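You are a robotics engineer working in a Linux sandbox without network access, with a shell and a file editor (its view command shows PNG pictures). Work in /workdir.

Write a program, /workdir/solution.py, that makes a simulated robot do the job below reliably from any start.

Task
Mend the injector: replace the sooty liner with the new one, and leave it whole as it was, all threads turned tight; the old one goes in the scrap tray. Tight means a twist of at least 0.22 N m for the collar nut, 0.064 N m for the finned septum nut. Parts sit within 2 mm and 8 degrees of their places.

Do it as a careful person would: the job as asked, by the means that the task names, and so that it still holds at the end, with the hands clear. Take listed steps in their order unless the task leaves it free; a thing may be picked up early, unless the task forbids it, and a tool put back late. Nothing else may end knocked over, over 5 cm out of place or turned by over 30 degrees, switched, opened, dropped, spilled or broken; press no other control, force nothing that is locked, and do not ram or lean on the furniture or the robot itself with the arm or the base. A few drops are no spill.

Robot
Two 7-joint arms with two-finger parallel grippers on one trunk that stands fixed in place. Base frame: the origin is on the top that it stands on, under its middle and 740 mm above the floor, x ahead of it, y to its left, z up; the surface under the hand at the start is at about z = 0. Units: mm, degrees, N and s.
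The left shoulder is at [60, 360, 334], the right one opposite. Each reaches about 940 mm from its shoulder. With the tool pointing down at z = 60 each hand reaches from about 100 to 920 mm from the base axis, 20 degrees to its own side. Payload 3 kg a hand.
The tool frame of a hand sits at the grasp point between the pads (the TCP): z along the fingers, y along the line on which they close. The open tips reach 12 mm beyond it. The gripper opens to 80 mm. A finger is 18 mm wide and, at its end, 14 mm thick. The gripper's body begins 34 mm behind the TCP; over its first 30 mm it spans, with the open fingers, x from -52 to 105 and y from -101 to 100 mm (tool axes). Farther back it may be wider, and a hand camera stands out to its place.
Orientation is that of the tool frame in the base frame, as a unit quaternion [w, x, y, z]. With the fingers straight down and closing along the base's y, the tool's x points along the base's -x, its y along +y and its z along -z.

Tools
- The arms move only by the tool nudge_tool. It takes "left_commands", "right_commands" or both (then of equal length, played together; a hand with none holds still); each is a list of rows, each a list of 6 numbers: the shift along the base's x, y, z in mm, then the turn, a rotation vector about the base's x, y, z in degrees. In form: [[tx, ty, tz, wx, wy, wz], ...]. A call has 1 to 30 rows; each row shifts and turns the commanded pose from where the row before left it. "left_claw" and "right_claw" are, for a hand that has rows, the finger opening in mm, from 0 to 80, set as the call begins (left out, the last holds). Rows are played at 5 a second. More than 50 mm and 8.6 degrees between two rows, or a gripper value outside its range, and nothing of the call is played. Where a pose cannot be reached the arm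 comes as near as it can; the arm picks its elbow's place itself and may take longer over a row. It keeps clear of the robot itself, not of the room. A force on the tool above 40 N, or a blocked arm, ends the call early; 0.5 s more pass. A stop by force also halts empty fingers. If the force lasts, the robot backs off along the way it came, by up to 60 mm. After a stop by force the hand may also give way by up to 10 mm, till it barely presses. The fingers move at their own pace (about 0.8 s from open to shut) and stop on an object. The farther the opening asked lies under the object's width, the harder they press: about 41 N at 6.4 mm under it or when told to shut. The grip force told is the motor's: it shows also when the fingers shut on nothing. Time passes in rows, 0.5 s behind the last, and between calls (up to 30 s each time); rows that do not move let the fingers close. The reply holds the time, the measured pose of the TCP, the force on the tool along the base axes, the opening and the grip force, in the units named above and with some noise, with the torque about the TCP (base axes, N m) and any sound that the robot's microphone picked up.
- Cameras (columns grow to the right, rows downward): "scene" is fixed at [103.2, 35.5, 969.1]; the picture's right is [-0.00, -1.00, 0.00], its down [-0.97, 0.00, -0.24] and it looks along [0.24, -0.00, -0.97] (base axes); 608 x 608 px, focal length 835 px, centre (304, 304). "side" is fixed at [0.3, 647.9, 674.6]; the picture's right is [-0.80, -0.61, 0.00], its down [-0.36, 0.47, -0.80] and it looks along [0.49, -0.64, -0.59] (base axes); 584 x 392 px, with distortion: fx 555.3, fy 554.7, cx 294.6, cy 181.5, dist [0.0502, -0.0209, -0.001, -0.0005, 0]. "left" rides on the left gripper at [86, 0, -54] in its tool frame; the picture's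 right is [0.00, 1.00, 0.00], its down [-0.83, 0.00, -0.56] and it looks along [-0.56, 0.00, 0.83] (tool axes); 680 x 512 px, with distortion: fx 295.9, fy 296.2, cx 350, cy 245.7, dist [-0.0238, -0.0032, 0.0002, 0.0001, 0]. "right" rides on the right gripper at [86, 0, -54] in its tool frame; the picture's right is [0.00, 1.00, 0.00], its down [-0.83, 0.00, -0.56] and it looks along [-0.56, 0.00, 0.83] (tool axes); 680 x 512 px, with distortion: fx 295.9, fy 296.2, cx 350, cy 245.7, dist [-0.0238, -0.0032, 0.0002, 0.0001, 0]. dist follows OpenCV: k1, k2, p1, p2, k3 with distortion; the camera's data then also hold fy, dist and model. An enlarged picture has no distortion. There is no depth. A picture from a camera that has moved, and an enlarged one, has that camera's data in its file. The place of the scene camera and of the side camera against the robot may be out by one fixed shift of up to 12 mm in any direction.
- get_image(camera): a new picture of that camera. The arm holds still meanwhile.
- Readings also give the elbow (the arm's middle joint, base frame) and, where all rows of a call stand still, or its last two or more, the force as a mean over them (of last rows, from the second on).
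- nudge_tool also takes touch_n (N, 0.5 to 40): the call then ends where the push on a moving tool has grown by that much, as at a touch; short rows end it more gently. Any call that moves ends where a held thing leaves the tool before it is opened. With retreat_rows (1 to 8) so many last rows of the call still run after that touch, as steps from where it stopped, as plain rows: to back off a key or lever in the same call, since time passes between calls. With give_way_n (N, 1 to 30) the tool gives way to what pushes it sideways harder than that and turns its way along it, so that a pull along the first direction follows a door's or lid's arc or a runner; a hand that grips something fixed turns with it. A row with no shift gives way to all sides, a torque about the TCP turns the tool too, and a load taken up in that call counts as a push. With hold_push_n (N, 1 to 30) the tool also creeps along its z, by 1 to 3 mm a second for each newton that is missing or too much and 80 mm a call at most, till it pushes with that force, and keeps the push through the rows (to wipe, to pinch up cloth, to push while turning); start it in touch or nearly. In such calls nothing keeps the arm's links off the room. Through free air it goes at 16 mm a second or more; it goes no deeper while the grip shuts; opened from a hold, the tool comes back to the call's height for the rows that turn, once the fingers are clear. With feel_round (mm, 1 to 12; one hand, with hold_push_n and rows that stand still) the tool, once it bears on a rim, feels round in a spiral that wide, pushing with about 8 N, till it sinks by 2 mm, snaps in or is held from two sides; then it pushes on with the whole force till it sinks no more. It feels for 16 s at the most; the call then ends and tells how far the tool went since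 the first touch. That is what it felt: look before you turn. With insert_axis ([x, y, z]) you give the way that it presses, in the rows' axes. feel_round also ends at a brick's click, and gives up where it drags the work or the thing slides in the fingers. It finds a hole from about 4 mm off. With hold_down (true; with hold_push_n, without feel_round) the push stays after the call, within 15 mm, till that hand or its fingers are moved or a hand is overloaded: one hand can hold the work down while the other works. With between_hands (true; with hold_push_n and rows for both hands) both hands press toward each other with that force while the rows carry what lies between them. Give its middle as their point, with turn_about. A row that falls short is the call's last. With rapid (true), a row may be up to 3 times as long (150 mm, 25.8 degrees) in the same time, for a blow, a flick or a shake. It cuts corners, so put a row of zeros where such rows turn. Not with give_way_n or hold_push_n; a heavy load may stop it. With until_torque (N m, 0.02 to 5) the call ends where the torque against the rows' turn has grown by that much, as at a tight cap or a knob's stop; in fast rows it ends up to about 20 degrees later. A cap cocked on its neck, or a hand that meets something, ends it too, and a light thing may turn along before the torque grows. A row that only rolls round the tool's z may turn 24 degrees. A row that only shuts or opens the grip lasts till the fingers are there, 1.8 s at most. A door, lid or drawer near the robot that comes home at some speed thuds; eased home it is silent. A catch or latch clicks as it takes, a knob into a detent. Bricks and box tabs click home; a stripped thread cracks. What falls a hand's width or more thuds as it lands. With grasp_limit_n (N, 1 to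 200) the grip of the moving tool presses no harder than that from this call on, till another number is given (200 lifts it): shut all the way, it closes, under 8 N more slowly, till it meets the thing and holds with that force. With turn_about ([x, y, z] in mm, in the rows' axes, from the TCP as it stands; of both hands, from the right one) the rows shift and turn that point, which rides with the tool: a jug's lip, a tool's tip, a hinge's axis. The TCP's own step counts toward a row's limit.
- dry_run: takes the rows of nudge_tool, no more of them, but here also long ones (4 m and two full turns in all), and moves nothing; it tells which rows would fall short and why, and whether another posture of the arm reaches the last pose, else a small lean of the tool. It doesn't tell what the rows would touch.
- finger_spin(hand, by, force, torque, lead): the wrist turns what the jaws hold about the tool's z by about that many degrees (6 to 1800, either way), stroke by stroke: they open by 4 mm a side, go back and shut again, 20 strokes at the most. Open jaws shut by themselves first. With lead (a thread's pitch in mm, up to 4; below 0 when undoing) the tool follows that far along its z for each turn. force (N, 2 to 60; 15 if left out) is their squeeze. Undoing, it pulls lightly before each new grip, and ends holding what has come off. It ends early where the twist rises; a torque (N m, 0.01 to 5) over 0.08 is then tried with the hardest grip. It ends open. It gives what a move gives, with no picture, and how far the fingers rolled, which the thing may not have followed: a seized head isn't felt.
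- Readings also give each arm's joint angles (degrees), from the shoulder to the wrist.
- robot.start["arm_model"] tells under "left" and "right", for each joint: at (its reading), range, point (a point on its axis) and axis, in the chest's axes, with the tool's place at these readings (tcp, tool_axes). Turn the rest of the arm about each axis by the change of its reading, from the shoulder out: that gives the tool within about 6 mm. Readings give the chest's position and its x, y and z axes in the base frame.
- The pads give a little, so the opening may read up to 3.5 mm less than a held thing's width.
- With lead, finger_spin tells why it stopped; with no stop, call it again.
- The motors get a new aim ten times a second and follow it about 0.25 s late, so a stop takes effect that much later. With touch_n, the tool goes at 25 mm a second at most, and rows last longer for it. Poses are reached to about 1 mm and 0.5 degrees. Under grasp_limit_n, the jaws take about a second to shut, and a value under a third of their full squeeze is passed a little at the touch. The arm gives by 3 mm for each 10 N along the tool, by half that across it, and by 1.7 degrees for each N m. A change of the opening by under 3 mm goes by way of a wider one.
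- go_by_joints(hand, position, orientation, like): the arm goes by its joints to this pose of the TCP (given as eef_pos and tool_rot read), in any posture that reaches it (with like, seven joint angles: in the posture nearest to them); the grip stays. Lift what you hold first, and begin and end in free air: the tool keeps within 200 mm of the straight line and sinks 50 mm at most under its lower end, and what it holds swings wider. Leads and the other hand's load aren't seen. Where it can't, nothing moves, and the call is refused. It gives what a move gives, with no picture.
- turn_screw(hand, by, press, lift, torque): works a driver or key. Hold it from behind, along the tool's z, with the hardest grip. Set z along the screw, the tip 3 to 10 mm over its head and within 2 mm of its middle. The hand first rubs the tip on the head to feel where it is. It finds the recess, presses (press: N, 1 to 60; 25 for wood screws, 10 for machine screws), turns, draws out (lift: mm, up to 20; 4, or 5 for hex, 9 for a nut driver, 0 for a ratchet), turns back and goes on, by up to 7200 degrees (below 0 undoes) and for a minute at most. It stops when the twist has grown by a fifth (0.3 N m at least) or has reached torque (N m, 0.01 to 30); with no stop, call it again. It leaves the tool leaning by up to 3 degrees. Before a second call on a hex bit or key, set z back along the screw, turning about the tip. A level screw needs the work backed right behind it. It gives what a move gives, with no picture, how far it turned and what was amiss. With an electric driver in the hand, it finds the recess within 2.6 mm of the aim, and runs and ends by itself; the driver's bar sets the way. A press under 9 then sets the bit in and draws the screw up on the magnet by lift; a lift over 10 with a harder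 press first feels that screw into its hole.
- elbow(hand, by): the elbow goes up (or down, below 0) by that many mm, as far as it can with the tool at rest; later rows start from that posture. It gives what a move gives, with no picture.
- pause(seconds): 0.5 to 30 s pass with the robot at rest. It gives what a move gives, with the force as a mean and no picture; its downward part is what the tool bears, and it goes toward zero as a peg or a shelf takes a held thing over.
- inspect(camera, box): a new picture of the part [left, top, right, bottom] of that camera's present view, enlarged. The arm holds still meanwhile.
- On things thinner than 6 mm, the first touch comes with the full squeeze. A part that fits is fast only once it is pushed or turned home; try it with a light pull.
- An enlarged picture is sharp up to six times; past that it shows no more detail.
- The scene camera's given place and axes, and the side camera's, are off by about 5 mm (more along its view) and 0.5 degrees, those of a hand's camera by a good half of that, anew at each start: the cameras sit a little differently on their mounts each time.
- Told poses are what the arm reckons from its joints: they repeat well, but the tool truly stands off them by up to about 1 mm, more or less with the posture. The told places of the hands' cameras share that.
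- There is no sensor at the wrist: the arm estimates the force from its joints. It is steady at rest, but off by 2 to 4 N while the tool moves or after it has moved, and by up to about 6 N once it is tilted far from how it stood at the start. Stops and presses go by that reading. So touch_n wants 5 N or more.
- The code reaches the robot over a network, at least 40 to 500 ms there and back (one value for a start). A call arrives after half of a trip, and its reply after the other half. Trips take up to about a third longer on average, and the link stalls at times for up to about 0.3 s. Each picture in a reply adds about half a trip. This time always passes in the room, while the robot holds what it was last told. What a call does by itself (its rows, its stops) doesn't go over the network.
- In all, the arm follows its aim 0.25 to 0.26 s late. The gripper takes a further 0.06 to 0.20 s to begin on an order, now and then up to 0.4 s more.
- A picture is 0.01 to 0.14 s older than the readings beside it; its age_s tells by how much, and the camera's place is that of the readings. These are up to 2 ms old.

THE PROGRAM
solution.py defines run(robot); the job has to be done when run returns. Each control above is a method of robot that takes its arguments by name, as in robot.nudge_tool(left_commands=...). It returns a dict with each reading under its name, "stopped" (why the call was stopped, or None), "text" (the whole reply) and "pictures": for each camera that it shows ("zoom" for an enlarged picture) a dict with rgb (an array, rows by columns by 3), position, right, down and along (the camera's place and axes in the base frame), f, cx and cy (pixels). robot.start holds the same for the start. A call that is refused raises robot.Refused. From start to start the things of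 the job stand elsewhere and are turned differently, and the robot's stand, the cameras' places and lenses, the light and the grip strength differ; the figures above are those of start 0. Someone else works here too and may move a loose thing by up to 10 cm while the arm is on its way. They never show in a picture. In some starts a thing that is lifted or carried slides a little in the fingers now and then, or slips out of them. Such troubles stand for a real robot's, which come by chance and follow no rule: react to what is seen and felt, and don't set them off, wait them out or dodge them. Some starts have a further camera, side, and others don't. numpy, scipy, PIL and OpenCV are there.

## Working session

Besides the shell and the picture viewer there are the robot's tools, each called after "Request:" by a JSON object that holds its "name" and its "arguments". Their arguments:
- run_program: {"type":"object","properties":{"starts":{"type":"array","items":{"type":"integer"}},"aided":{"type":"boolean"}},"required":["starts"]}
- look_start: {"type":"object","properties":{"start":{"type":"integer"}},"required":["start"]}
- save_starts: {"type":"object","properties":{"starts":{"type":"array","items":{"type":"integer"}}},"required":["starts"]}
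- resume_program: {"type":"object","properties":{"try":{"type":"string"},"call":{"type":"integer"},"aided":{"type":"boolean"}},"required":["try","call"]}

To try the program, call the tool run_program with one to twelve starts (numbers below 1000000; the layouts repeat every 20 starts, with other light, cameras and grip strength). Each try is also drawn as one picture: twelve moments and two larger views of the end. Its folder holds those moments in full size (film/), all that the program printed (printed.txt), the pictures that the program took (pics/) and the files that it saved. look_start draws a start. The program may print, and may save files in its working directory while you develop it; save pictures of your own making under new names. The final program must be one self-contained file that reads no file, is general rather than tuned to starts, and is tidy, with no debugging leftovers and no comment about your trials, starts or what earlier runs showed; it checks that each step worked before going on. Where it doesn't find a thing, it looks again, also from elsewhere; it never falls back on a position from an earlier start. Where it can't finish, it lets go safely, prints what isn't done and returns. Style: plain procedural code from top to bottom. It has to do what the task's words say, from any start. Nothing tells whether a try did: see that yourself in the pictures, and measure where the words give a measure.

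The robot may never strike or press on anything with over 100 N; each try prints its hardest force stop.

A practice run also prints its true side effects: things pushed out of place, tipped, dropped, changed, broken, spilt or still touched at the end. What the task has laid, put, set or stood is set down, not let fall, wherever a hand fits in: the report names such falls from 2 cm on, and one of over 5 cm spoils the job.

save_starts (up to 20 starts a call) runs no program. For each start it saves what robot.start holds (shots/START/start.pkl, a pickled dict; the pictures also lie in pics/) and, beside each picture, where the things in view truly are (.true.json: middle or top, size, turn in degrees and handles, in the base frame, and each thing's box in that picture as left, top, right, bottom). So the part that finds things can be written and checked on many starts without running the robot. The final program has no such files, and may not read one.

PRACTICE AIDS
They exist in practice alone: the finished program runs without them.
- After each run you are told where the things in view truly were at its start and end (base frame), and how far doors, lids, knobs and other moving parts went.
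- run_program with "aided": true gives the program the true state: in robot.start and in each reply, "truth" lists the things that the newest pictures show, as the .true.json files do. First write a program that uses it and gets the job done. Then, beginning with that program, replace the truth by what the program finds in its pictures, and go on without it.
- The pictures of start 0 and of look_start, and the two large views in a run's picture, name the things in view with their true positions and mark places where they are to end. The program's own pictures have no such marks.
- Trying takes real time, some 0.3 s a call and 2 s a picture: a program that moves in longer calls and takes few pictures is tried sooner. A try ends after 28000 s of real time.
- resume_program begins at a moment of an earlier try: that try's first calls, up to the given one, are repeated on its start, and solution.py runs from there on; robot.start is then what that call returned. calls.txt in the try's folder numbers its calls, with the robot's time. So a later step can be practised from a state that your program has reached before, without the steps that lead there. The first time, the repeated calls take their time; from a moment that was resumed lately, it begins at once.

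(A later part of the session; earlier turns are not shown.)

```bash
cd /workdir && cat src/4_job.py
```

```text
# ---------------------------------------------------------------- handling the parts

def take(place, height, yaw, width, force):
    """Come down round a thing and grip it; whether the fingers hold it."""
    opening = min(width + 20, 80)
    travel(place, position()[2], yaw, claw=opening)
    if lower(place, [height + 6, height + 2, height], yaw) is None:
        grip(force)
        if holding(width):
            return True
    release(opening)
    return False


def lift(height, width):
    """Lift the held thing straight up; whether it is still held."""
    return rise(height, 15) != "slip" and holding(width)


def set_down(place, height, yaw, width, top):
    """Set the held thing down on the bench and draw the hand up off its top; False if it slipped out on the way.
    A thing may cling to a pad, so the fingers feel whether it has come along."""
    if not travel(place, position()[2], yaw) or move(place, height + 35, pointing(yaw), pace=20) == "slip":
        return False
    for _ in range(TRIES):
        outcome = lower(place, [height - 14], yaw)
        if outcome == "slip" or not holding(width):
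            return False
        if outcome == "reach" and position()[2] > height + 5:
            raise RuntimeError("the hand can't reach down to the bench")
        release(min(width + 25, 80))
        rise(top + FINGERTIP + 7)
        play([STILL], claw=width - 10, grasp_limit_n=10)
        if not holding(width):
            return True
    raise RuntimeError("a part clings to the fingers")


def others(name):
    """What waits on the bench besides this part."""
    return {other: spot for other, spot in state["parked"].items() if other != name}


def choose_spot(name):
    """A bare place within reach on which to stand the guard or the head, and the hand's heading there.
    The guard has to leave room for the head."""
    _, top, depth, _ = PARTS[name]
    for margin in (10, 2):
        refused = []
        for place, yaw in parking_spots(name, others(name), margin):
            if len(refused) < 15 and all(np.linalg.norm(place - other) > 30 for other in refused):
                room_left = name == "head" or any(parking_spots("head", {name: (place, yaw)}, margin))
                above = np.append(place - 15 * direction(bearing(place)), NUT_TOP + 76)
                if room_left and in_reach([(above, pointing(yaw)), (np.append(place, top - depth), pointing(yaw))]):
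                    return place, yaw
                refused.append(place)
    raise RuntimeError("no free spot for the " + name)


def choose_approach(place, height, hover, yaw, heights, tilts):
    """A heading near the given one and the first tilt at which the hand gets down to an upright thing; or None."""
    for tilt in tilts:
        for offset in (0, 25, -25, 50, -50, -75, 75, 110, 145, -110, 180, -145):
            poses = [(np.append(place + 8 * direction(angle), z), pointing(yaw + offset, tilt))
                     for z in (hover, height) for angle in (0, 90, 180)]
            if headroom((np.append(place, height), poses[0][1]), heights) > 0 and in_reach(poses):
                return yaw + offset, tilt
    return None


def park(name, place, yaw):
    """Stand the held guard or head on the bench; False if it slipped out on the way."""
    width, top, depth, _ = PARTS[name]
    if not set_down(place, top - depth, yaw, width, top):
        return False
    state["parked"][name] = (position()[:2], yaw)
    rise(top + 60)
    return True


def find_parked(name):
    """The axis of the guard or the head, if it stands on the bench near where it was left; else None."""
    near, yaw = state["parked"][name]
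    top = PARTS[name][1]
    travel(near + 20 * direction(yaw), 165, yaw, claw=80)
    for offset in (0, 110, -70):
        if offset:
            face(bearing(near), offset)
        view = look()
        if name == "guard":
            place = find_standing(view, "guard", near, 130)
        else:
            place = find_patch(view, coloured(view["tint"], "green"), near, top - 5, 130, (350, 1500))
        if place is not None:
            clear = np.linalg.norm(place - near) < 10 and np.linalg.norm(place - state["plates"]["injector"][0]) > 110
            travel(place + 20 * direction(yaw), top + 65 if clear else 165, yaw)
            place = pinpoint("guard" if name == "guard" else "nut", place, top + floor_at(place), 25)
        if place is not None:
            return place
    return None


def fetch(name, hover):
    """Pick the guard or the head up from the bench, with the hand upright; whether it is held."""
    width, top, depth, force = PARTS[name]
    for _ in range(TRIES):
        place = find_parked(name) if name in state["parked"] else None
        if place is None:
            if name == "guard" and recover_guard():
                continue
            return False
        parked_yaw = state["parked"][name][1]
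        approach = choose_approach(place, top - depth, position()[2], parked_yaw, skyline(others(name)), (0,))
        if approach is None or floor_at(place):
            move_into_the_open(name, place)
            continue
        yaw = approach[0]
        note_grip(name, yaw)
        state["parked"][name] = (place, yaw)
        return take(place, top - depth, yaw, width, force) and lift(hover, width)
    return False


def note_grip(name, yaw):
    """Keep track of how a part sits in the hand when it is gripped at another heading than it was set down at."""
    fitting_yaw, plate_angle = state["grips"][name]
    state["grips"][name] = (fitting_yaw + yaw - state["parked"][name][1], plate_angle)


def fitting_heading(name, axis):
    """The heading at which the held part goes back as it came off, also if it or the injector has been turned since."""
    yaw, plate_angle = state["grips"][name]
    turned = wrap(state["plates"]["injector"][1] - plate_angle, 180)
    return bearing(axis) + wrap(yaw + (turned if abs(turned) > 2 else 0) - bearing(axis), 180)


def enter(place, yaw, entry, depth):
    """Lower the held part past the height where it meets its mate, pecking round if it lands on the rim."""
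    pecks = [(0, 0)] + [(radius, angle) for radius in (1.1, 2.2) for angle in (0, 180, 90, 270, 45, 225, 135, 315)]
    for radius, angle in pecks:
        heights = [entry + 7, entry + 3, entry - depth] if radius == 0 else [position()[2] - 1, entry - depth]
        outcome = lower(place + radius * direction(yaw + angle), heights, yaw)
        if outcome != "touch":
            return outcome is None
        if rise(position()[2] + 4) == "slip":
            return False
    return False


def press_down(height, force, pace=4):
    """Push straight down until the force is felt, at most to the height; whether it was felt."""
    return play(split(np.array([0, 0, height - position()[2], 0, 0, 0]), pace), touch_n=force) == "touch"


def find_nut(hover=NUT_TOP + 60):
    """The injector's axis, from the hole in the septum nut; None if the nut isn't up there."""
    middle = visit("injector", hover, ahead=45 if hover > 200 else 30)
    return None if middle is None else pinpoint("nut", middle, NUT_TOP)


def feel_nut(axis, yaw):
    """Lower the open hand over the head until its palm rests on the septum nut; the hand's height there."""
    travel(axis, NUT_TOP + 22, yaw, claw=48)
    if lower(axis, [NUT_TOP - 18, NUT_TOP - 26], yaw) or not press_down(NUT_TOP - 41, 8, pace=1.5):
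        raise RuntimeError("the head isn't where it should be")
    return position()[2]


def face(yaw, offset):
    """Roll the hand to a heading counted from yaw, by the way that the wrist has room for."""
    roll(offset - 45 - wrap(heading() - yaw - 45))


def stroke(yaw, first, last, force, width, push=0.0):
    """Grip a nut at one heading, counted from yaw, and turn it to another. The fingers slide on it where it resists
    with more than their friction, so the grip's force sets the twist."""
    face(yaw, first)
    grip(force)
    if not holding(width):
        release(48)
        raise RuntimeError("the fingers miss the nut")
    roll(last - first, [[0, 0, -push, 0, 0, 0]] if push else [], may_jam=True)
    release(42)
    if push:
        play([[0, 0, push, 0, 0, 0]])


def spun_tight(yaw, angle, force, torque, pitch):
    """Let the wrist run a nut down by that angle at the most; whether its twist rose to the torque."""
    face(yaw, 20)
    reply = call("finger_spin", hand=state["hand"], by=angle, force=force, torque=torque, lead=pitch)
    return "rose to the torque" in reply["text"]


def leave_head(yaw):
    face(yaw, 0)
    rise(NUT_TOP + 25)


# ---------------------------------------------------------------- getting a fallen or displaced part back

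def examine_guard(near):
    """The pose of the guard that lies under the hand, seen from three sides; or None."""
    views = []
    for offset in (110, -70, 20):
        face(bearing(near), offset)
        views.append(look(np.append(near, 25), 75))
    return lying_guard(views, near)


def best_grip(grips, heights, least, width=None):
    """The best of some grips (place, height, heading, tilt) for the hand to come down to, or None.
    With a width, the fingers too need room to open round it, and a grip that has failed before isn't taken."""
    body = HAND_BODY
    if width is not None:
        gap = min(width + 20, 80) / 2
        finger = [(gap, FINGERTIP), (gap + 14, FINGERTIP), (gap + 27, -25)]
        body = np.vstack([body, [(x, side * y, z) for x in (-9, 9) for side in (-1, 1) for y, z in finger]])
        grips = [each for each in grips if not any(alike(each, failed) for failed in state["failed grips"])]
    paths = [[(np.append(place, z), pointing(yaw, lean))
              for z, lean in ((CARRY_HEIGHT, 0), (CARRY_HEIGHT, tilt), (height, tilt))]
             for place, height, yaw, tilt in grips]
    best = best_path(paths, heights, least, body)
    return None if best is None else grips[best]


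def alike(one, other):
    return np.linalg.norm(one[0] - other[0]) < 15 and abs(wrap(one[2] - other[2])) < 15 and abs(one[3] - other[3]) < 15


def lying_grip(pose, turn, tilt, shift=23):
    """A grip on a lying guard, heading and tilt counted from its axis: by its ends, or across it toward its top."""
    if turn % 180:
        return pose[:2], pose[2] + 22, pose[3] + turn, tilt
    ahead, above = shift * direction(pose[4])
    slope = pose[4] if turn else -pose[4]
    return pose[:2] + ahead * direction(pose[3]), pose[2] + above + 4, pose[3] + turn, tilt + slope


def open_spots(name):
    """Free places for a part that lie well apart, the best first, each with headings all round."""
    places = []
    for place, _ in parking_spots(name, others(name), 2):
        if len(places) < 12 and all(np.linalg.norm(place - other) > 40 for other in places):
            places.append(place)
    return [(place, way) for place in places for way in range(0, 360, 30)]


def standing_ends(spots, turn, tilt):
    return [(place + 12 * direction(way), PARTS["guard"][1] - 9, way + turn, tilt) for place, way in spots]


def ways_to_stand(pose, spots):
    """Ways to stand a lying guard up. A way is: the grips to begin with, the width gripped, the grips to end with,
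    and how high the part then stands."""
    width, length, _, _ = PARTS["guard"]
    return [([lying_grip(pose, turn, tilt)], width, standing_ends(spots, turn, end_tilt), length)
            for turn, tilt, end_tilt in RIGHTINGS]


def ways_to_lay(pose, spots, heights, least):
    """Ways to lay a lying guard down elsewhere, where there is room to stand it up from."""
    width, length, _, _ = PARTS["guard"]
    goals = []
    for turn, tilt, end_tilt in RIGHTINGS:
        if best_grip(standing_ends(spots, turn, end_tilt), heights, least) is not None:
            left = [np.r_[place, width / 2, way, 0] for place, way in spots]
            for _ in range(3):
                found = best_grip([lying_grip(goal, turn, tilt) for goal in left], heights, least + 2, width)
                if found is not None:
                    goals.append(min(left, key=lambda goal: np.linalg.norm(lying_grip(goal, turn, tilt)[0] - found[0])))
                    left = [goal for goal in left if abs(wrap(goal[3] - goals[-1][3])) > 45]
    grips = [(turn, 0, shift) for shift in (0, 23, -23) for turn in (0, 180)]
    for tilt in (0, 20, -20, 40, -40, 55):
        grips += [(turn, tilt, side * np.sign(tilt) * 23) for turn, side in ((0, 1), (180, -1)) if tilt]
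        grips += [(turn, tilt, 0) for turn in (90, -90) if abs(pose[4]) < 8]
    return [([lying_grip(pose, *each)], length if each[0] % 180 else width,
             [lying_grip(goal, *each) for goal in goals], width) for each in grips if goals]


def ways_to_tip(place, spots):
    """Ways to lay down a guard that stands on its top."""
    width, length, depth, _ = PARTS["guard"]
    return [([(place, floor_at(place) + length - depth, yaw, first_tilt) for yaw in range(0, 360, 20)], width,
             [lying_grip(np.r_[spot, width / 2 + 4, way, 0], turn, tilt) for spot, way in spots], width)
            for turn, tilt, first_tilt in RIGHTINGS]


def ways_to_shift(name, place, spots):
    """Ways to stand an upright part elsewhere."""
    width, top, depth, _ = PARTS[name]
    return [([(place, floor_at(place) + top - depth, yaw, tilt) for yaw in range(0, 360, 20)], width,
             [(spot, top - depth, yaw, tilt) for spot, yaw in spots], top) for tilt in (0, 20, -20, 40, 55)]


def transfer(name, ways, heights, least):
    """Move a part by the first of the ways that leaves the hand that least room, and end empty-handed above it.
    Returns the heading at which it was gripped, or None if no way would do."""
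    for firsts, width, lasts, top in ways:
        first = best_grip(firsts, heights, least, width)
        last = None if first is None else best_grip(lasts, heights, least)
        if last is not None:
            break
    else:
        return None
    travel(first[0], CARRY_HEIGHT, first[2])
    state["tilt"] = first[3]
    held = take(*first[:3], width, PARTS[name][3]) and lift(CARRY_HEIGHT, width)
    state["tilt"] = 0
    if not held:
        state["failed grips"].append(first)
    elif travel(last[0], CARRY_HEIGHT, last[2]):
        state["tilt"] = last[3]
        set_down(*last[:3], width, top)
        state["tilt"] = 0
    rise(CARRY_HEIGHT)
    move(position()[:2], CARRY_HEIGHT, pointing(heading()), claw=80)
    return first[2]


def move_into_the_open(name, place):
    """Stand a part that the upright hand can't get at where it can."""
    ways = ways_to_shift(name, place, open_spots(name))
    for margin, least in ROOMS:
        first_yaw = transfer(name, ways, skyline(others(name), margin), least)
        if first_yaw is not None:
            note_grip(name, first_yaw)
            state["parked"][name] = (position()[:2], heading())
            return
    raise RuntimeError("the hand can't get at the " + name)


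def right_guard(pose, upturned):
    """Take the guard one step toward standing the right way up; whether the hand could get at it."""
< truncated lines 337-408 >
...ot None:
            yield found[0]


# ---------------------------------------------------------------- the steps of the job

def get_ready():
    survey(["injector", "stand", "tray"])
    afar = state["plates"]["injector"][0]
    rest("left")
    rise(max(position()[2], 340), 45)
    axis = find_nut(NUT_TOP + 85)
    if axis is None:
        raise RuntimeError("can't find the septum nut")
    calibrate(axis, NUT_TOP)
    if np.linalg.norm(axis - afar) < 35:
        for layer in ("bare", "white"):
            state[layer] = np.roll(state[layer], np.rint((axis - afar) / MAP_STEP).astype(int), axis=(1, 0))
        for name in ("stand", "tray"):
            place, angle = state["plates"][name]
            state["plates"][name] = (place + axis - afar, angle)
    state["first seen"] = [afar] + [place for place, _ in state["plates"].values()]


def take_guard_off():
    width, _, depth, force = PARTS["guard"]
    for _ in range(TRIES):
        axis = find_nut()
        if axis is None:
            continue
        state["grips"]["guard"] = (bearing(axis), state["plates"]["injector"][1])
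        spot = choose_spot("guard")
        if guard_shows(look(), axis):
            held = take(axis, GUARD_TOP - depth, bearing(axis), width, force) and lift(NUT_TOP + 76, width)
        else:
            held = fetch("guard", NUT_TOP + 76)
        if held and park("guard", *spot):
            return
        if np.linalg.norm(position()[:2] - axis) > 30:
            state["parked"]["guard"] = (position()[:2], heading())
        release(80)
    raise RuntimeError("the guard doesn't come off")


def take_head_off():
    width, _, depth, force = PARTS["head"]
    strokes = 6
    for _ in range(TRIES + 1):
        axis = find_nut()
        if axis is None:
            raise RuntimeError("can't find the head on the injector")
        yaw = bearing(axis)
        if strokes:
            state.setdefault("seated height", feel_nut(axis, yaw))
            rise(position()[2] + 1.6)
            stroke(yaw, -70, -30, 45, COLLAR_WIDTH)
            for _ in range(strokes):
                stroke(yaw, -72, 166, 16, COLLAR_WIDTH)
            leave_head(yaw)
            strokes = 0
            continue
        state["grips"]["head"] = (yaw, state["plates"]["injector"][1])
        spot = choose_spot("head")
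        if take(axis, NUT_TOP - depth, yaw, width, force):
            if play([[0, 0, 2, 0, 0, 0]] * 4, touch_n=7) == "touch":
                strokes = 3
            elif lift(NUT_TOP + 38, width) and park("head", *spot):
                return
        release(60)
    raise RuntimeError("the head doesn't come off")


def laying_moves(tray, angle):
    """Poses that set the held liner's end on the tray's floor and let it swing down between the fingers."""
    paths = []
    for askew in (0, 20, -20, 40, -40, 180, 160, -160):
        yaw = bearing(tray) + wrap(angle - bearing(tray), 180) + askew
        yaw = bearing(tray) + 30 + wrap(yaw - bearing(tray) - 30)
        if not -115 < yaw - bearing(tray) < 175:
            continue
        end = np.append(tray - 36 * direction(yaw), TRAY_FLOOR + 2)
        for first_tilt, last_tilt in ((30, 5), (30, 30), (40, 40)):
            leans, tilts = np.radians(np.linspace(first_tilt, 66, 9)), np.linspace(first_tilt, last_tilt, 9)
            axes = [np.append(np.sin(lean) * direction(yaw), np.cos(lean)) for lean in leans]
            poses = [(end + (LINER_LENGTH - 1) * axis, pointing(yaw, tilt)) for axis, tilt in zip(axes, tilts)]
            paths.append([(poses[0][0] + [0, 0, above], poses[0][1]) for above in (110, 16)] + poses)
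    best = best_path(paths, skyline(state["parked"]))
    if best is None:
        raise RuntimeError("the hand can't reach into the tray")
    return paths[best]


def lay_in_tray():
    """Lay the held liner down in the tray; False if it slipped out before."""
    state["tilt"] = 30
    arrived = visit("tray", position()[2], ahead=40) is not None
    state["tilt"] = 0
    if not arrived:
        return False
    poses = laying_moves(*state["plates"]["tray"])
    for point, rotation in poses[:2]:
        if move(point[:2], point[2], rotation, pace=25) == "slip":
            return False
    play([row for step in steps_through(poses[2:]) for row in split(step, 5)], grasp_limit_n=4, touch_n=15)
    release(18)
    rise(position()[2] + 20)
    move(poses[0][0][:2], poses[0][0][2], poses[0][1])
    return True


def in_tray():
    """Whether a liner lies in the tray, seen from here or from either side."""
    tray, angle = state["plates"]["tray"]
    for turn in (0, 30, -60):
        if turn:
            roll(turn)
        contrast, place, _ = find_rod(look(), tray, 50, TRAY_FLOOR + 3)
        if contrast > 0.15 and beyond_plate(place - tray, "tray", angle) < -5:
            return True
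    return False


def scrap_old_liner():
    for _ in range(TRIES):
        axis = pinpoint("sooty liner", visit("injector", NUT_TOP + 35), LINER_TOP)
        if axis is None:
            raise RuntimeError("can't find the sooty liner")
        held = take(axis, LINER_TOP - 1, bearing(axis), LINER_WIDTH, 14) and lift(NECK_TOP + 105, LINER_WIDTH)
        if held and lay_in_tray():
            if not in_tray():
                raise RuntimeError("the sooty liner doesn't show in the tray")
            return
        release(30)
    raise RuntimeError("the sooty liner doesn't come out")


def fetch_new_liner():
    """Draw the new liner out of its stand; whether it is held."""
    hover, injector = STAND_LINER_TOP + 45, state["plates"]["injector"][0]
    for _ in range(TRIES):
        stand = state["plates"]["stand"][0]
        travel(injector + 0.4 * (stand - injector), NUT_TOP + 25, bearing(stand), claw=26)
        approach = choose_approach(stand, STAND_LINER_TOP - 3, hover + 8, bearing(stand), skyline(state["parked"]),
                                   (0, -12, 15, -22, 28))
        if approach is None:
            raise RuntimeError("the hand can't get at the new liner")
        yaw, state["tilt"] = approach
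        move(stand, hover, pointing(yaw))
        if sight("stand"):
            break
    axis = pinpoint("new liner", state["plates"]["stand"][0], STAND_LINER_TOP, 20)
    if axis is None:
        raise RuntimeError("can't find the new liner in its stand")
    if not (take(axis, STAND_LINER_TOP - 1, yaw, LINER_WIDTH, 16) and lift(hover + 5, LINER_WIDTH)):
        return False
    return move((axis + injector) / 2, NECK_TOP + 105, pointing(bearing(injector)), pace=20) != "slip"


def liner_in_hand():
    """How far behind, to the left of and below the hand the held liner's end hangs; None if that can't be seen."""
    view = look(position() - [0, 0, 35], 48)
    tip = hanging_tip(view)
    red, blue = view["tint"][..., 0], view["tint"][..., 1]
    rows, columns = np.nonzero(ndimage.binary_opening((blue - red > 0.8) & (red < 0), iterations=3))
    middle = abs(columns - to_pixels(view, position())[0]) < 40
    if tip is None or middle.sum() < 200:
        return None
    band = np.append(to_plane(view, np.array([columns[middle].mean(), rows[middle].mean()]), 0), 0)
    eye, band = pointing(heading(), 0).inv().apply([view["position"] - position(), band - position()])
    band_slope, tip_slope = (band[2] - eye[2]) / (eye[0] - band[0]), (tip[1] - eye[2]) / eye[0]
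    depth = eye[2] + band_slope * (eye[0] - np.pi / 8 * LINER_WIDTH) + LINER_LENGTH - BAND_DEPTH
    return np.array([(tip[1] - depth) / tip_slope, tip[0], depth])


def put_liner_in():
    """Lower the held liner into the injector's bore and let it go there."""
    middle = visit("injector", NECK_TOP + 105)
    if middle is None:
        return
    tip = None
    for yaw in bearing(middle) + np.array([0, -40, 40, -80, 80]):
        if yaw != bearing(middle) and not travel(middle + 30 * direction(yaw), NECK_TOP + 105, yaw):
            return
        tip = liner_in_hand()
        if tip is not None:
            break
    if tip is None:
        tip = np.array([0, 0, LINER_LENGTH - 1])
    axis = pinpoint("bore", middle, NECK_TOP)
    if not holding(LINER_WIDTH):
        return
    if axis is None:
        raise RuntimeError("can't find the injector's bore")
    place = axis - pointing(yaw, 0).apply(tip)[:2]
    if travel(place, position()[2], yaw) and enter(place, yaw, NECK_TOP + tip[2], 8):
        lower(axis, [LINER_TOP - LINER_LENGTH + tip[2] - 4], yaw, 7)
    elif holding(LINER_WIDTH):
        raise RuntimeError("the new liner doesn't go into the bore")


def fit_new_liner():
    for _ in range(TRIES):
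        if fetch_new_liner():
            put_liner_in()
        release(24)
        state["tilt"] = 0
        if pinpoint("new liner", visit("injector", NUT_TOP + 35), LINER_TOP, 8) is not None:
            state["stand top"] = STAND_TOP
            return
    raise RuntimeError("the new liner isn't in the injector")


def put_head_on():
    """Lower the held head over the liner onto the neck and let it go there."""
    depth = PARTS["head"][2]
    middle = visit("injector", NUT_TOP + 50)
    axis = None if middle is None else pinpoint("new liner", middle, LINER_TOP)
    if not holding(PARTS["head"][0]):
        return
    if axis is None:
        raise RuntimeError("can't find the liner in the injector")
    yaw = fitting_heading("head", axis)
    if travel(axis, position()[2], yaw) and enter(axis, yaw, NUT_TOP - depth + 20, 13):
        press_down(NUT_TOP - depth - 4, 7)
    elif holding(PARTS["head"][0]):
        raise RuntimeError("the head doesn't go onto the neck")


def fit_head():
    for _ in range(TRIES):
        if fetch("head", NUT_TOP + 50):
            put_head_on()
        release(55)
        axis = find_nut()
        if axis is not None:
            break
    else:
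        raise RuntimeError("the head isn't on the injector")
    del state["parked"]["head"]
    state["axis"] = axis
    seat_keys(axis, bearing(axis))


def seat_keys(axis, yaw):
    """Turn the head until its keys sit in the neck's slots and bear on their ends, then back to the slots' middle."""
    for _ in range(TRIES):
        proud = feel_nut(axis, yaw) - state["seated height"]
        rise(NUT_TOP - PARTS["head"][2] + proud)
        sweep = 200 if proud > 1.5 else 30
        face(yaw, sweep - 50 if proud > 1.5 else 20)
        grip(12)
        roll(-sweep, [[0, 0, -2, 0, 0, 0]] if proud > 1.5 else [])
        roll(KEY_PLAY)
        release(48)
        if proud <= 1.5:
            return
        leave_head(yaw)
    raise RuntimeError("the head's keys don't find their slots")


def tighten_collar():
    """Start the collar on its thread with light strokes, run it down to its seat, and give it a last firm twist."""
    axis, yaw, level_height = state["axis"], bearing(state["axis"]), state["seated height"] + 2.6
    for pushes in ((1, 1, 0, 0), (1.5,), (1.5,), ()):
        lower(axis, [level_height + 6, level_height + 0.5], yaw)
        for push in pushes:
            stroke(yaw, 160, -70, 12, COLLAR_WIDTH, push)
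        if spun_tight(yaw, 540, 26, 1.25 * COLLAR_TWIST, 1.3):
            stroke(yaw, 20, -5, 30, COLLAR_WIDTH)
            return
        face(yaw, 0)
    leave_head(yaw)
    raise RuntimeError("the collar nut doesn't get tight")


def tighten_septum_nut():
    width, _, depth, _ = PARTS["head"]
    yaw = bearing(state["axis"])
    rise(NUT_TOP - depth)
    tight = spun_tight(yaw, 720, 8, 1.25 * SEPTUM_TWIST, 1.0)
    stroke(yaw, 20, -10, 13, width)
    leave_head(yaw)
    if not tight:
        raise RuntimeError("the septum nut doesn't get tight")


def put_guard_on():
    """Lower the held guard over the head, push it home and let it go."""
    width, top, depth, _ = PARTS["guard"]
    axis = find_nut(NUT_TOP + 85)
    if not holding(width):
        return
    if axis is None:
        raise RuntimeError("can't find the septum nut")
    yaw = fitting_heading("guard", axis)
    if travel(axis, position()[2], yaw) and enter(axis, yaw, NUT_TOP + top - depth, 10):
        press_down(GUARD_TOP - depth - 6, 14)
    elif holding(width):
        raise RuntimeError("the guard doesn't go over the head")


def fit_guard():
    for _ in range(TRIES):
        if fetch("guard", NUT_TOP + 85):
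            put_guard_on()
        release(80)
        axis = find_nut()
        if axis is not None and guard_shows(look(), axis):
            break
    else:
        raise RuntimeError("the guard isn't on the injector")
    del state["parked"]["guard"]
    yaw = bearing(axis)
    travel(axis, NUT_TOP + 22, yaw, claw=38)
    lower(axis, [GUARD_TOP + FINGERTIP + 3], yaw)
    press_down(GUARD_TOP + FINGERTIP - 8, 16, pace=1.5)
    if abs(position()[2] - FINGERTIP - GUARD_TOP) > 2:
        raise RuntimeError("the guard doesn't snap home")


def clear_hands():
    rest("right")


def let_go():
    """Set down whatever the hand holds, gently and where it is, then open the hand and lift it clear."""
    if reading("gripper_force") > 1.5 and reading("opening") > 2:
        press_down(FINGERTIP + 5, 6)
    play([STILL], claw=min(reading("opening") + 15, 80), may_jam=True)
    move(position()[:2], max(position()[2], 260), pace=15, may_jam=True)


def begin(robot):
    state.clear()
    state.update({"robot": robot, "reading": robot.start, "lenses": {}, "mounts": {}, "mount errors": {}, "mats": {},
                  "plates": {}, "parked": {}, "grips": {}, "failed grips": [], "tilt": 0, "stand top": STAND_LINER_TOP,
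                  "bare": np.zeros(MAP_PLACES.shape[:2], bool), "white": np.zeros(MAP_PLACES.shape[:2], bool)})
    for camera, picture in robot.start["pictures"].items():
        size = np.array(picture["rgb"].shape[1::-1])
        state["lenses"][camera] = (size, picture["f"], np.array([picture["cx"], picture["cy"]]))
    for hand in ("left", "right"):
        state["hand"], picture = hand, robot.start["pictures"][hand]
        into_tool = attitude().inv()
        state["mounts"][hand] = (into_tool.apply(np.array(picture["position"]) - position()),
                                 into_tool.apply([picture["right"], picture["down"], picture["along"]]))


def job():
    return [("find the things", get_ready),
            ("take the guard off", take_guard_off),
            ("take the head off", take_head_off),
            ("scrap the sooty liner", scrap_old_liner),
            ("fit the new liner", fit_new_liner),
            ("fit the head", fit_head),
            ("tighten the collar nut", tighten_collar),
            ("tighten the septum nut", tighten_septum_nut),
            ("fit the guard", fit_guard),
            ("move the hands clear", clear_hands)]


def run(robot):
    begin(robot)
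    steps = job()
    try:
        while steps:
            steps[0][1]()
            steps.pop(0)
    except (RuntimeError, robot.Refused) as trouble:
        print("Stopped: %s. Not done: %s." % (trouble, ", ".join(name for name, _ in steps)))
        let_go()
    else:
        print("The injector is mended.")
```

```bash
cd /workdir && sed -n 333,412p src/4_job.py
```

```text
def right_guard(pose, upturned):
    """Take the guard one step toward standing the right way up; whether the hand could get at it."""
    state["bare"] |= distances(pose[:2]) < 45
    spots = open_spots("guard")
    ways = ways_to_tip(pose[:2], spots) if upturned else ways_to_stand(pose, spots)
    for margin, least in ROOMS:
        heights = skyline({}, margin)
        if transfer("guard", ways, heights, least) is not None:
            return True
        if not upturned and least <= 0:
            if transfer("guard", ways_to_lay(pose, spots, heights, least), heights, least) is not None:
                return True
    return False


def stand_guard_up(near):
    """Deal with what may be the guard near a place. Returns "stands", "absent" or "out of reach", and where."""
    for _ in range(2 * TRIES):
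        if not in_reach([(np.append(near, CARRY_HEIGHT), pointing(bearing(near)))]):
            return "out of reach", near
        travel(near, CARRY_HEIGHT, bearing(near), claw=80)
        view = look()
        note_bench(view)
        pose = find_standing(view, "upturned guard", near, 90)
        upturned = pose is not None
        if not upturned:
            place = find_standing(view, "guard", near, 90)
            if place is not None:
                return "stands", place
            found = find_plate(view, "guard", near, 100)
            pose = None if found is None else examine_guard(found[0])
        if pose is None:
            return "absent", near
        if not right_guard(pose, upturned):
            return "out of reach", pose[:2]
        near = position()[:2]
    raise RuntimeError("the guard won't stand up")


def with_left_hand(near):
    """Let the left hand try to stand the guard up while the right one waits."""
    rest("right")
    state["hand"] = "left"
    if "left" not in state["mount errors"]:
        axis = find_nut(NUT_TOP + 85)
        if axis is None:
            raise RuntimeError("can't find the septum nut")
        calibrate(axis, NUT_TOP)
    outcome = stand_guard_up(near)
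    rest("left")
    state["hand"] = "right"
    return outcome


def recover_guard():
    """Search the bench for the guard and stand it up; whether it stands."""
    rise(max(position()[2], CARRY_HEIGHT))
    for near in guard_sightings():
        outcome, place = stand_guard_up(near)
        if outcome == "out of reach":
            outcome, place = with_left_hand(place)
        if outcome == "stands":
            state["parked"]["guard"] = (place, bearing(place))
            return True
    return False


def guard_sightings():
    """Places where the guard may be: where it was last known, then what looks like it in the wide views."""
    if "guard" in state["parked"]:
        yield state["parked"]["guard"][0]
    for view in wide_views():
        found = find_plate(view, "guard", MAP_MIDDLE, 600)
        if found is not None:
            yield found[0]


# ---------------------------------------------------------------- the steps of the job
```

```bash
cd /workdir && cat src/3_find.py
```

```text
# ---------------------------------------------------------------- looking and planning

def look(point=None, half=30, camera=None):
    """A new view from a camera (the working hand's if none is named): whole, or enlarged round a point."""
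    camera = camera or state["hand"]
    size, focus, centre = state["lenses"][camera]
    corner, span = np.zeros(2), size
    if point is not None:
        offset, axes = state["mounts"][camera]
        local = axes @ (attitude().inv().apply(point - position()) - offset)
        span = size * np.clip(2 * half * focus / local[2] / size[1], 1 / 6, 1)
        corner = np.clip(centre + focus * local[:2] / local[2] - span / 2, 0, size - span)
    box = [int(value) for value in np.append(corner, corner + span)]
    view = make_view(call("inspect", camera=camera, box=box)["pictures"]["zoom"])
    if camera not in state["mats"]:
        state["mats"][camera] = mat_tint(view)
    view["tint"] -= state["mats"][camera]
    if camera in state["mount errors"]:
        shift, turn = state["mount errors"][camera]
        view["position"] += attitude().apply(shift)
        view["axes"] = Rotation.from_rotvec(attitude().apply(turn), degrees=True).apply(view["axes"])
    return view


def calibrate(place, height):
    """Find how the hand's camera truly sits, by sighting the septum nut's hole from all round."""
    yaw, rays = bearing(place), []
    for above, ahead, offsets in ((85, 25, (0, 110, -70)), (28, 0, (-70, 20, 110))):
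        for offset in offsets:
            if offset == offsets[0]:
                travel(place + ahead * direction(yaw), height + above, yaw + offset)
            else:
                roll(offset - wrap(heading() - yaw))
            view = look(np.append(place, height))
            hole = find_opening(view, "nut", place, height, 20)
            if hole is not None:
                rays.append((view["position"], np.append(hole, height) - view["position"], attitude()))
    roll(wrap(yaw - heading()))
    if len(rays) < 4:
        raise RuntimeError("the septum nut doesn't show well enough")

    def misses(guess):
        gaps = [guess[:3] / 4, guess[3:6] / 0.35, [(guess[8] - height) / 0.7]]
        for origin, ray, rotation in rays:
            ray = Rotation.from_rotvec(rotation.apply(guess[3:6]), degrees=True).apply(ray / np.linalg.norm(ray))
            gaps.append(np.cross(guess[6:] - origin - rotation.apply(guess[:3]), ray) / 0.15)
        return np.concatenate(gaps)

    guess = least_squares(misses, np.r_[np.zeros(6), place, height], loss="soft_l1", f_scale=2).x
    state["mount errors"][state["hand"]] = (guess[:3], guess[3:6])


def wide_views():
    """Views of the whole bench, from one viewpoint after another."""
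    viewpoints = [("scene", None), ("scene", "rest"), ("side", None), ("right", (330, -130)), ("right", (330, 130))]
    for camera, vantage in viewpoints:
        if camera not in state["lenses"]:
            continue
        if vantage == "rest":
            rest("left")
            rest("right")
        elif vantage is not None:
            travel(np.array(vantage, float), 380, 0)
        yield look(camera=camera)


def survey(names):
    """Find plates anywhere on the bench."""
    missing = list(names)
    for view in wide_views():
        for name in list(missing):
            found = find_plate(view, name, MAP_MIDDLE, 450)
            if found is not None:
                state["plates"][name] = found
                missing.remove(name)
        note_bench(view)
        if not missing:
            return
    raise RuntimeError("can't find the " + " and the ".join(missing))


def sight(name):
    """Find a plate afresh, from where the hand is or else from farther off; whether it still lay where it was known."""
    place, view = state["plates"][name][0], look()
    note_bench(view)
    found = find_plate(view, name, place, 150)
    if found is None:
        rest(state["hand"])
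        survey([name])
        return False
    state["plates"][name] = found
    return np.linalg.norm(found[0] - place) < 25


def visit(name, height, ahead=30):
    """Hover over a plate, wherever it now is. Returns its middle, or None if the held thing slipped out."""
    for _ in range(TRIES):
        place = state["plates"][name][0]
        if not travel(place + ahead * direction(bearing(place)), height, bearing(place)):
            return None
        if sight(name):
            return state["plates"][name][0]
    raise RuntimeError("can't find the " + name)


def pinpoint(name, near, height, reach=15):
    """Find an opening or an upright liner close up, from other sides too if need be. None if it isn't there."""
    yaw, hover = heading(), position()[2]
    for offset in (0, 40, -40):
        if offset and move(near + 30 * direction(yaw + offset), hover, pointing(yaw + offset)) == "slip":
            return None
        view = look(np.append(near, height), reach + (35 if name == "guard" else 15))
        found = find_axis(view, name, near, height, reach)
        if found is not None:
            return found
    return None


def note_bench(view):
    """Add to the map where a view shows bare mat, and where a white sheet."""
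    tints = tints_at(view, level(MAP_PLACES, 0))
    state["bare"] |= coloured(tints, "mat")
    state["white"] |= coloured(tints, "grey") & (tints[..., 2] > 0.3)


def distances(place):
    """How far each cell of the map is from a place."""
    return np.linalg.norm(MAP_PLACES - place, axis=-1)


def furniture():
    """The map's cells that hold something other than mat and the things of the job."""
    taken = ~ndimage.binary_opening(ndimage.binary_closing(state["bare"]), iterations=2)
    for place in state["first seen"]:
        taken &= distances(place) > 100
    return taken


def skyline(parked, margin=22):
    """How high things may stand within a margin of each cell of the map: the leaflet leans back, boxes rise at once.
    The robot's own feet are left out, as the arm keeps clear of them by itself."""
    taken = furniture() & (np.min([distances(foot) for foot in FEET], axis=0) > 170)
    sheet = ndimage.maximum_filter(ndimage.uniform_filter(state["white"].astype(float), 13) > 0.4, 19)
    leaning = 2 * MAP_STEP * np.cumsum(taken & sheet, axis=1)
    upright = 100 + MAP_STEP * ndimage.distance_transform_edt(taken)
    spread = (2 * (margin // 4) + 1, 2 * (margin // 10) + 1)
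    heights = ndimage.maximum_filter(np.minimum(np.where(sheet, leaning, upright) * taken, 270), spread)
    injector, stand = state["plates"]["injector"][0], state["plates"]["stand"][0]
    injector_top = (NUT_TOP, LINER_TOP, NECK_TOP)[len(parked)]
    posts = [(injector, 17, injector_top), (injector, 35, GUARD_FOOT), (stand, 12, state["stand top"])]
    posts += [(place, PARTS[name][0] / 2, PARTS[name][1]) for name, (place, _) in parked.items()]
    for name, (place, angle) in state["plates"].items():
        heights = np.maximum(heights, PLATE_TOPS[name] * (beyond_plate(MAP_PLACES - place, name, angle) < margin / 3))
    for place, radius, top in posts:
        heights = np.maximum(heights, top * (distances(place) < radius + margin))
    return heights


def headroom(pose, heights, body=HAND_BODY):
    """How far the hand's body stays above what stands on the bench."""
    points = pose[0] + pose[1].apply(body)
    cells = np.clip(np.rint((points[:, :2] - MAP_PLACES[0, 0]) / MAP_STEP), 0, len(heights) - 1).astype(int)
    return np.min(points[:, 2] - heights[cells[:, 1], cells[:, 0]])


def wrist_room(pose):
    """How far the wrist is from where the arm folds up, is stretched or meets the other one.
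    These bounds are soft, so what goes beyond them counts for little."""
    wrist = pose[0] - pose[1].apply([0, 0, WRIST])
    spans = {hand: np.linalg.norm(wrist - np.append(shoulder, SHOULDER_HEIGHT)) for hand, shoulder in SHOULDERS.items()}
    room = min(min(spans.values()) - 305, 750 - spans[state["hand"]])
    return max(room, room / 35)


def best_path(paths, heights, least=-np.inf, body=HAND_BODY):
    """The index of the first path (a list of poses) in reach that leaves the hand room enough, else of the least
    cramped. None if even that leaves less than the least."""
    rooms = np.array([min(min(headroom(pose, heights, body), wrist_room(pose), 10) for pose in path) for path in paths])
    for index in np.argsort(-rooms, kind="stable")[:25]:
        if rooms[index] >= least and in_reach(paths[index]):
            return index
    return None


def beyond_plate(offsets, name, angle):
    """How far points, given from a plate's middle, lie outside its outline."""
    length, width = PLATES[name][:2]
    return np.maximum(abs(offsets @ direction(angle)) - length / 2, abs(offsets @ direction(angle + 90)) - width / 2)


def floor_at(place):
    """The height on which a thing stands at a place: the mat's, or that of the injector's plate."""
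    middle, angle = state["plates"]["injector"]
    return PLATE_TOPS["injector"] if beyond_plate(place - middle, "injector", angle) < 12 else 0


def find_standing(view, name, near, reach):
    """The axis of the guard, upright or upturned as named, on the mat or the injector's plate; or None."""
    for floor in (0, PLATE_TOPS["injector"]):
        place = find_opening(view, name, near, floor + PARTS["guard"][1], reach)
        if place is not None and floor_at(place) == floor:
            return place
    return None


def parking_spots(name, parked, margin):
    """Bare places for the guard or the head, each with a heading that leaves the hand that margin; the best first."""
    injector, stand, tray = (state["plates"][plate][0] for plate in ("injector", "stand", "tray"))
    share = np.clip((MAP_PLACES - stand) @ (injector - stand) / np.sum((injector - stand) ** 2), 0, 1)
    gaps = [MAP_STEP * ndimage.distance_transform_edt(~furniture()) - 42,
            distances(stand + share[..., None] * (injector - stand)) - 65,
            distances(MAST) - 150, distances(SHOULDERS["right"]) - 290, distances(SHOULDERS["left"]) - 230]
    gaps += [beyond_plate(MAP_PLACES - place, plate, angle) - 42 for plate, (place, angle) in state["plates"].items()]
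    gaps += [distances(place) - 90 for place, _ in parked.values()]
    gap = np.min(gaps, axis=0)
    cost = distances(injector) - 4 * np.minimum(gap, 20)
    shunned = [(tray, 180, 2), (SHOULDERS["right"], 380, 1), (SHOULDERS["left"], 330, 1), (MAST, 220, 2)]
    for place, wanted, weight in shunned:
        cost += weight * np.maximum(wanted - distances(place), 0)
    free = gap[::2, ::2] > 0
    heights, (_, top, depth, _) = skyline(parked), PARTS[name]
    for place in MAP_PLACES[::2, ::2][free][np.argsort(cost[::2, ::2][free])]:
        for yaw in bearing(place) + np.array([0, -25, 25, -50, 50, 75]):
            if headroom((np.append(place, top - depth), pointing(yaw, 0)), heights) > margin:
                yield place, yaw
                break
```

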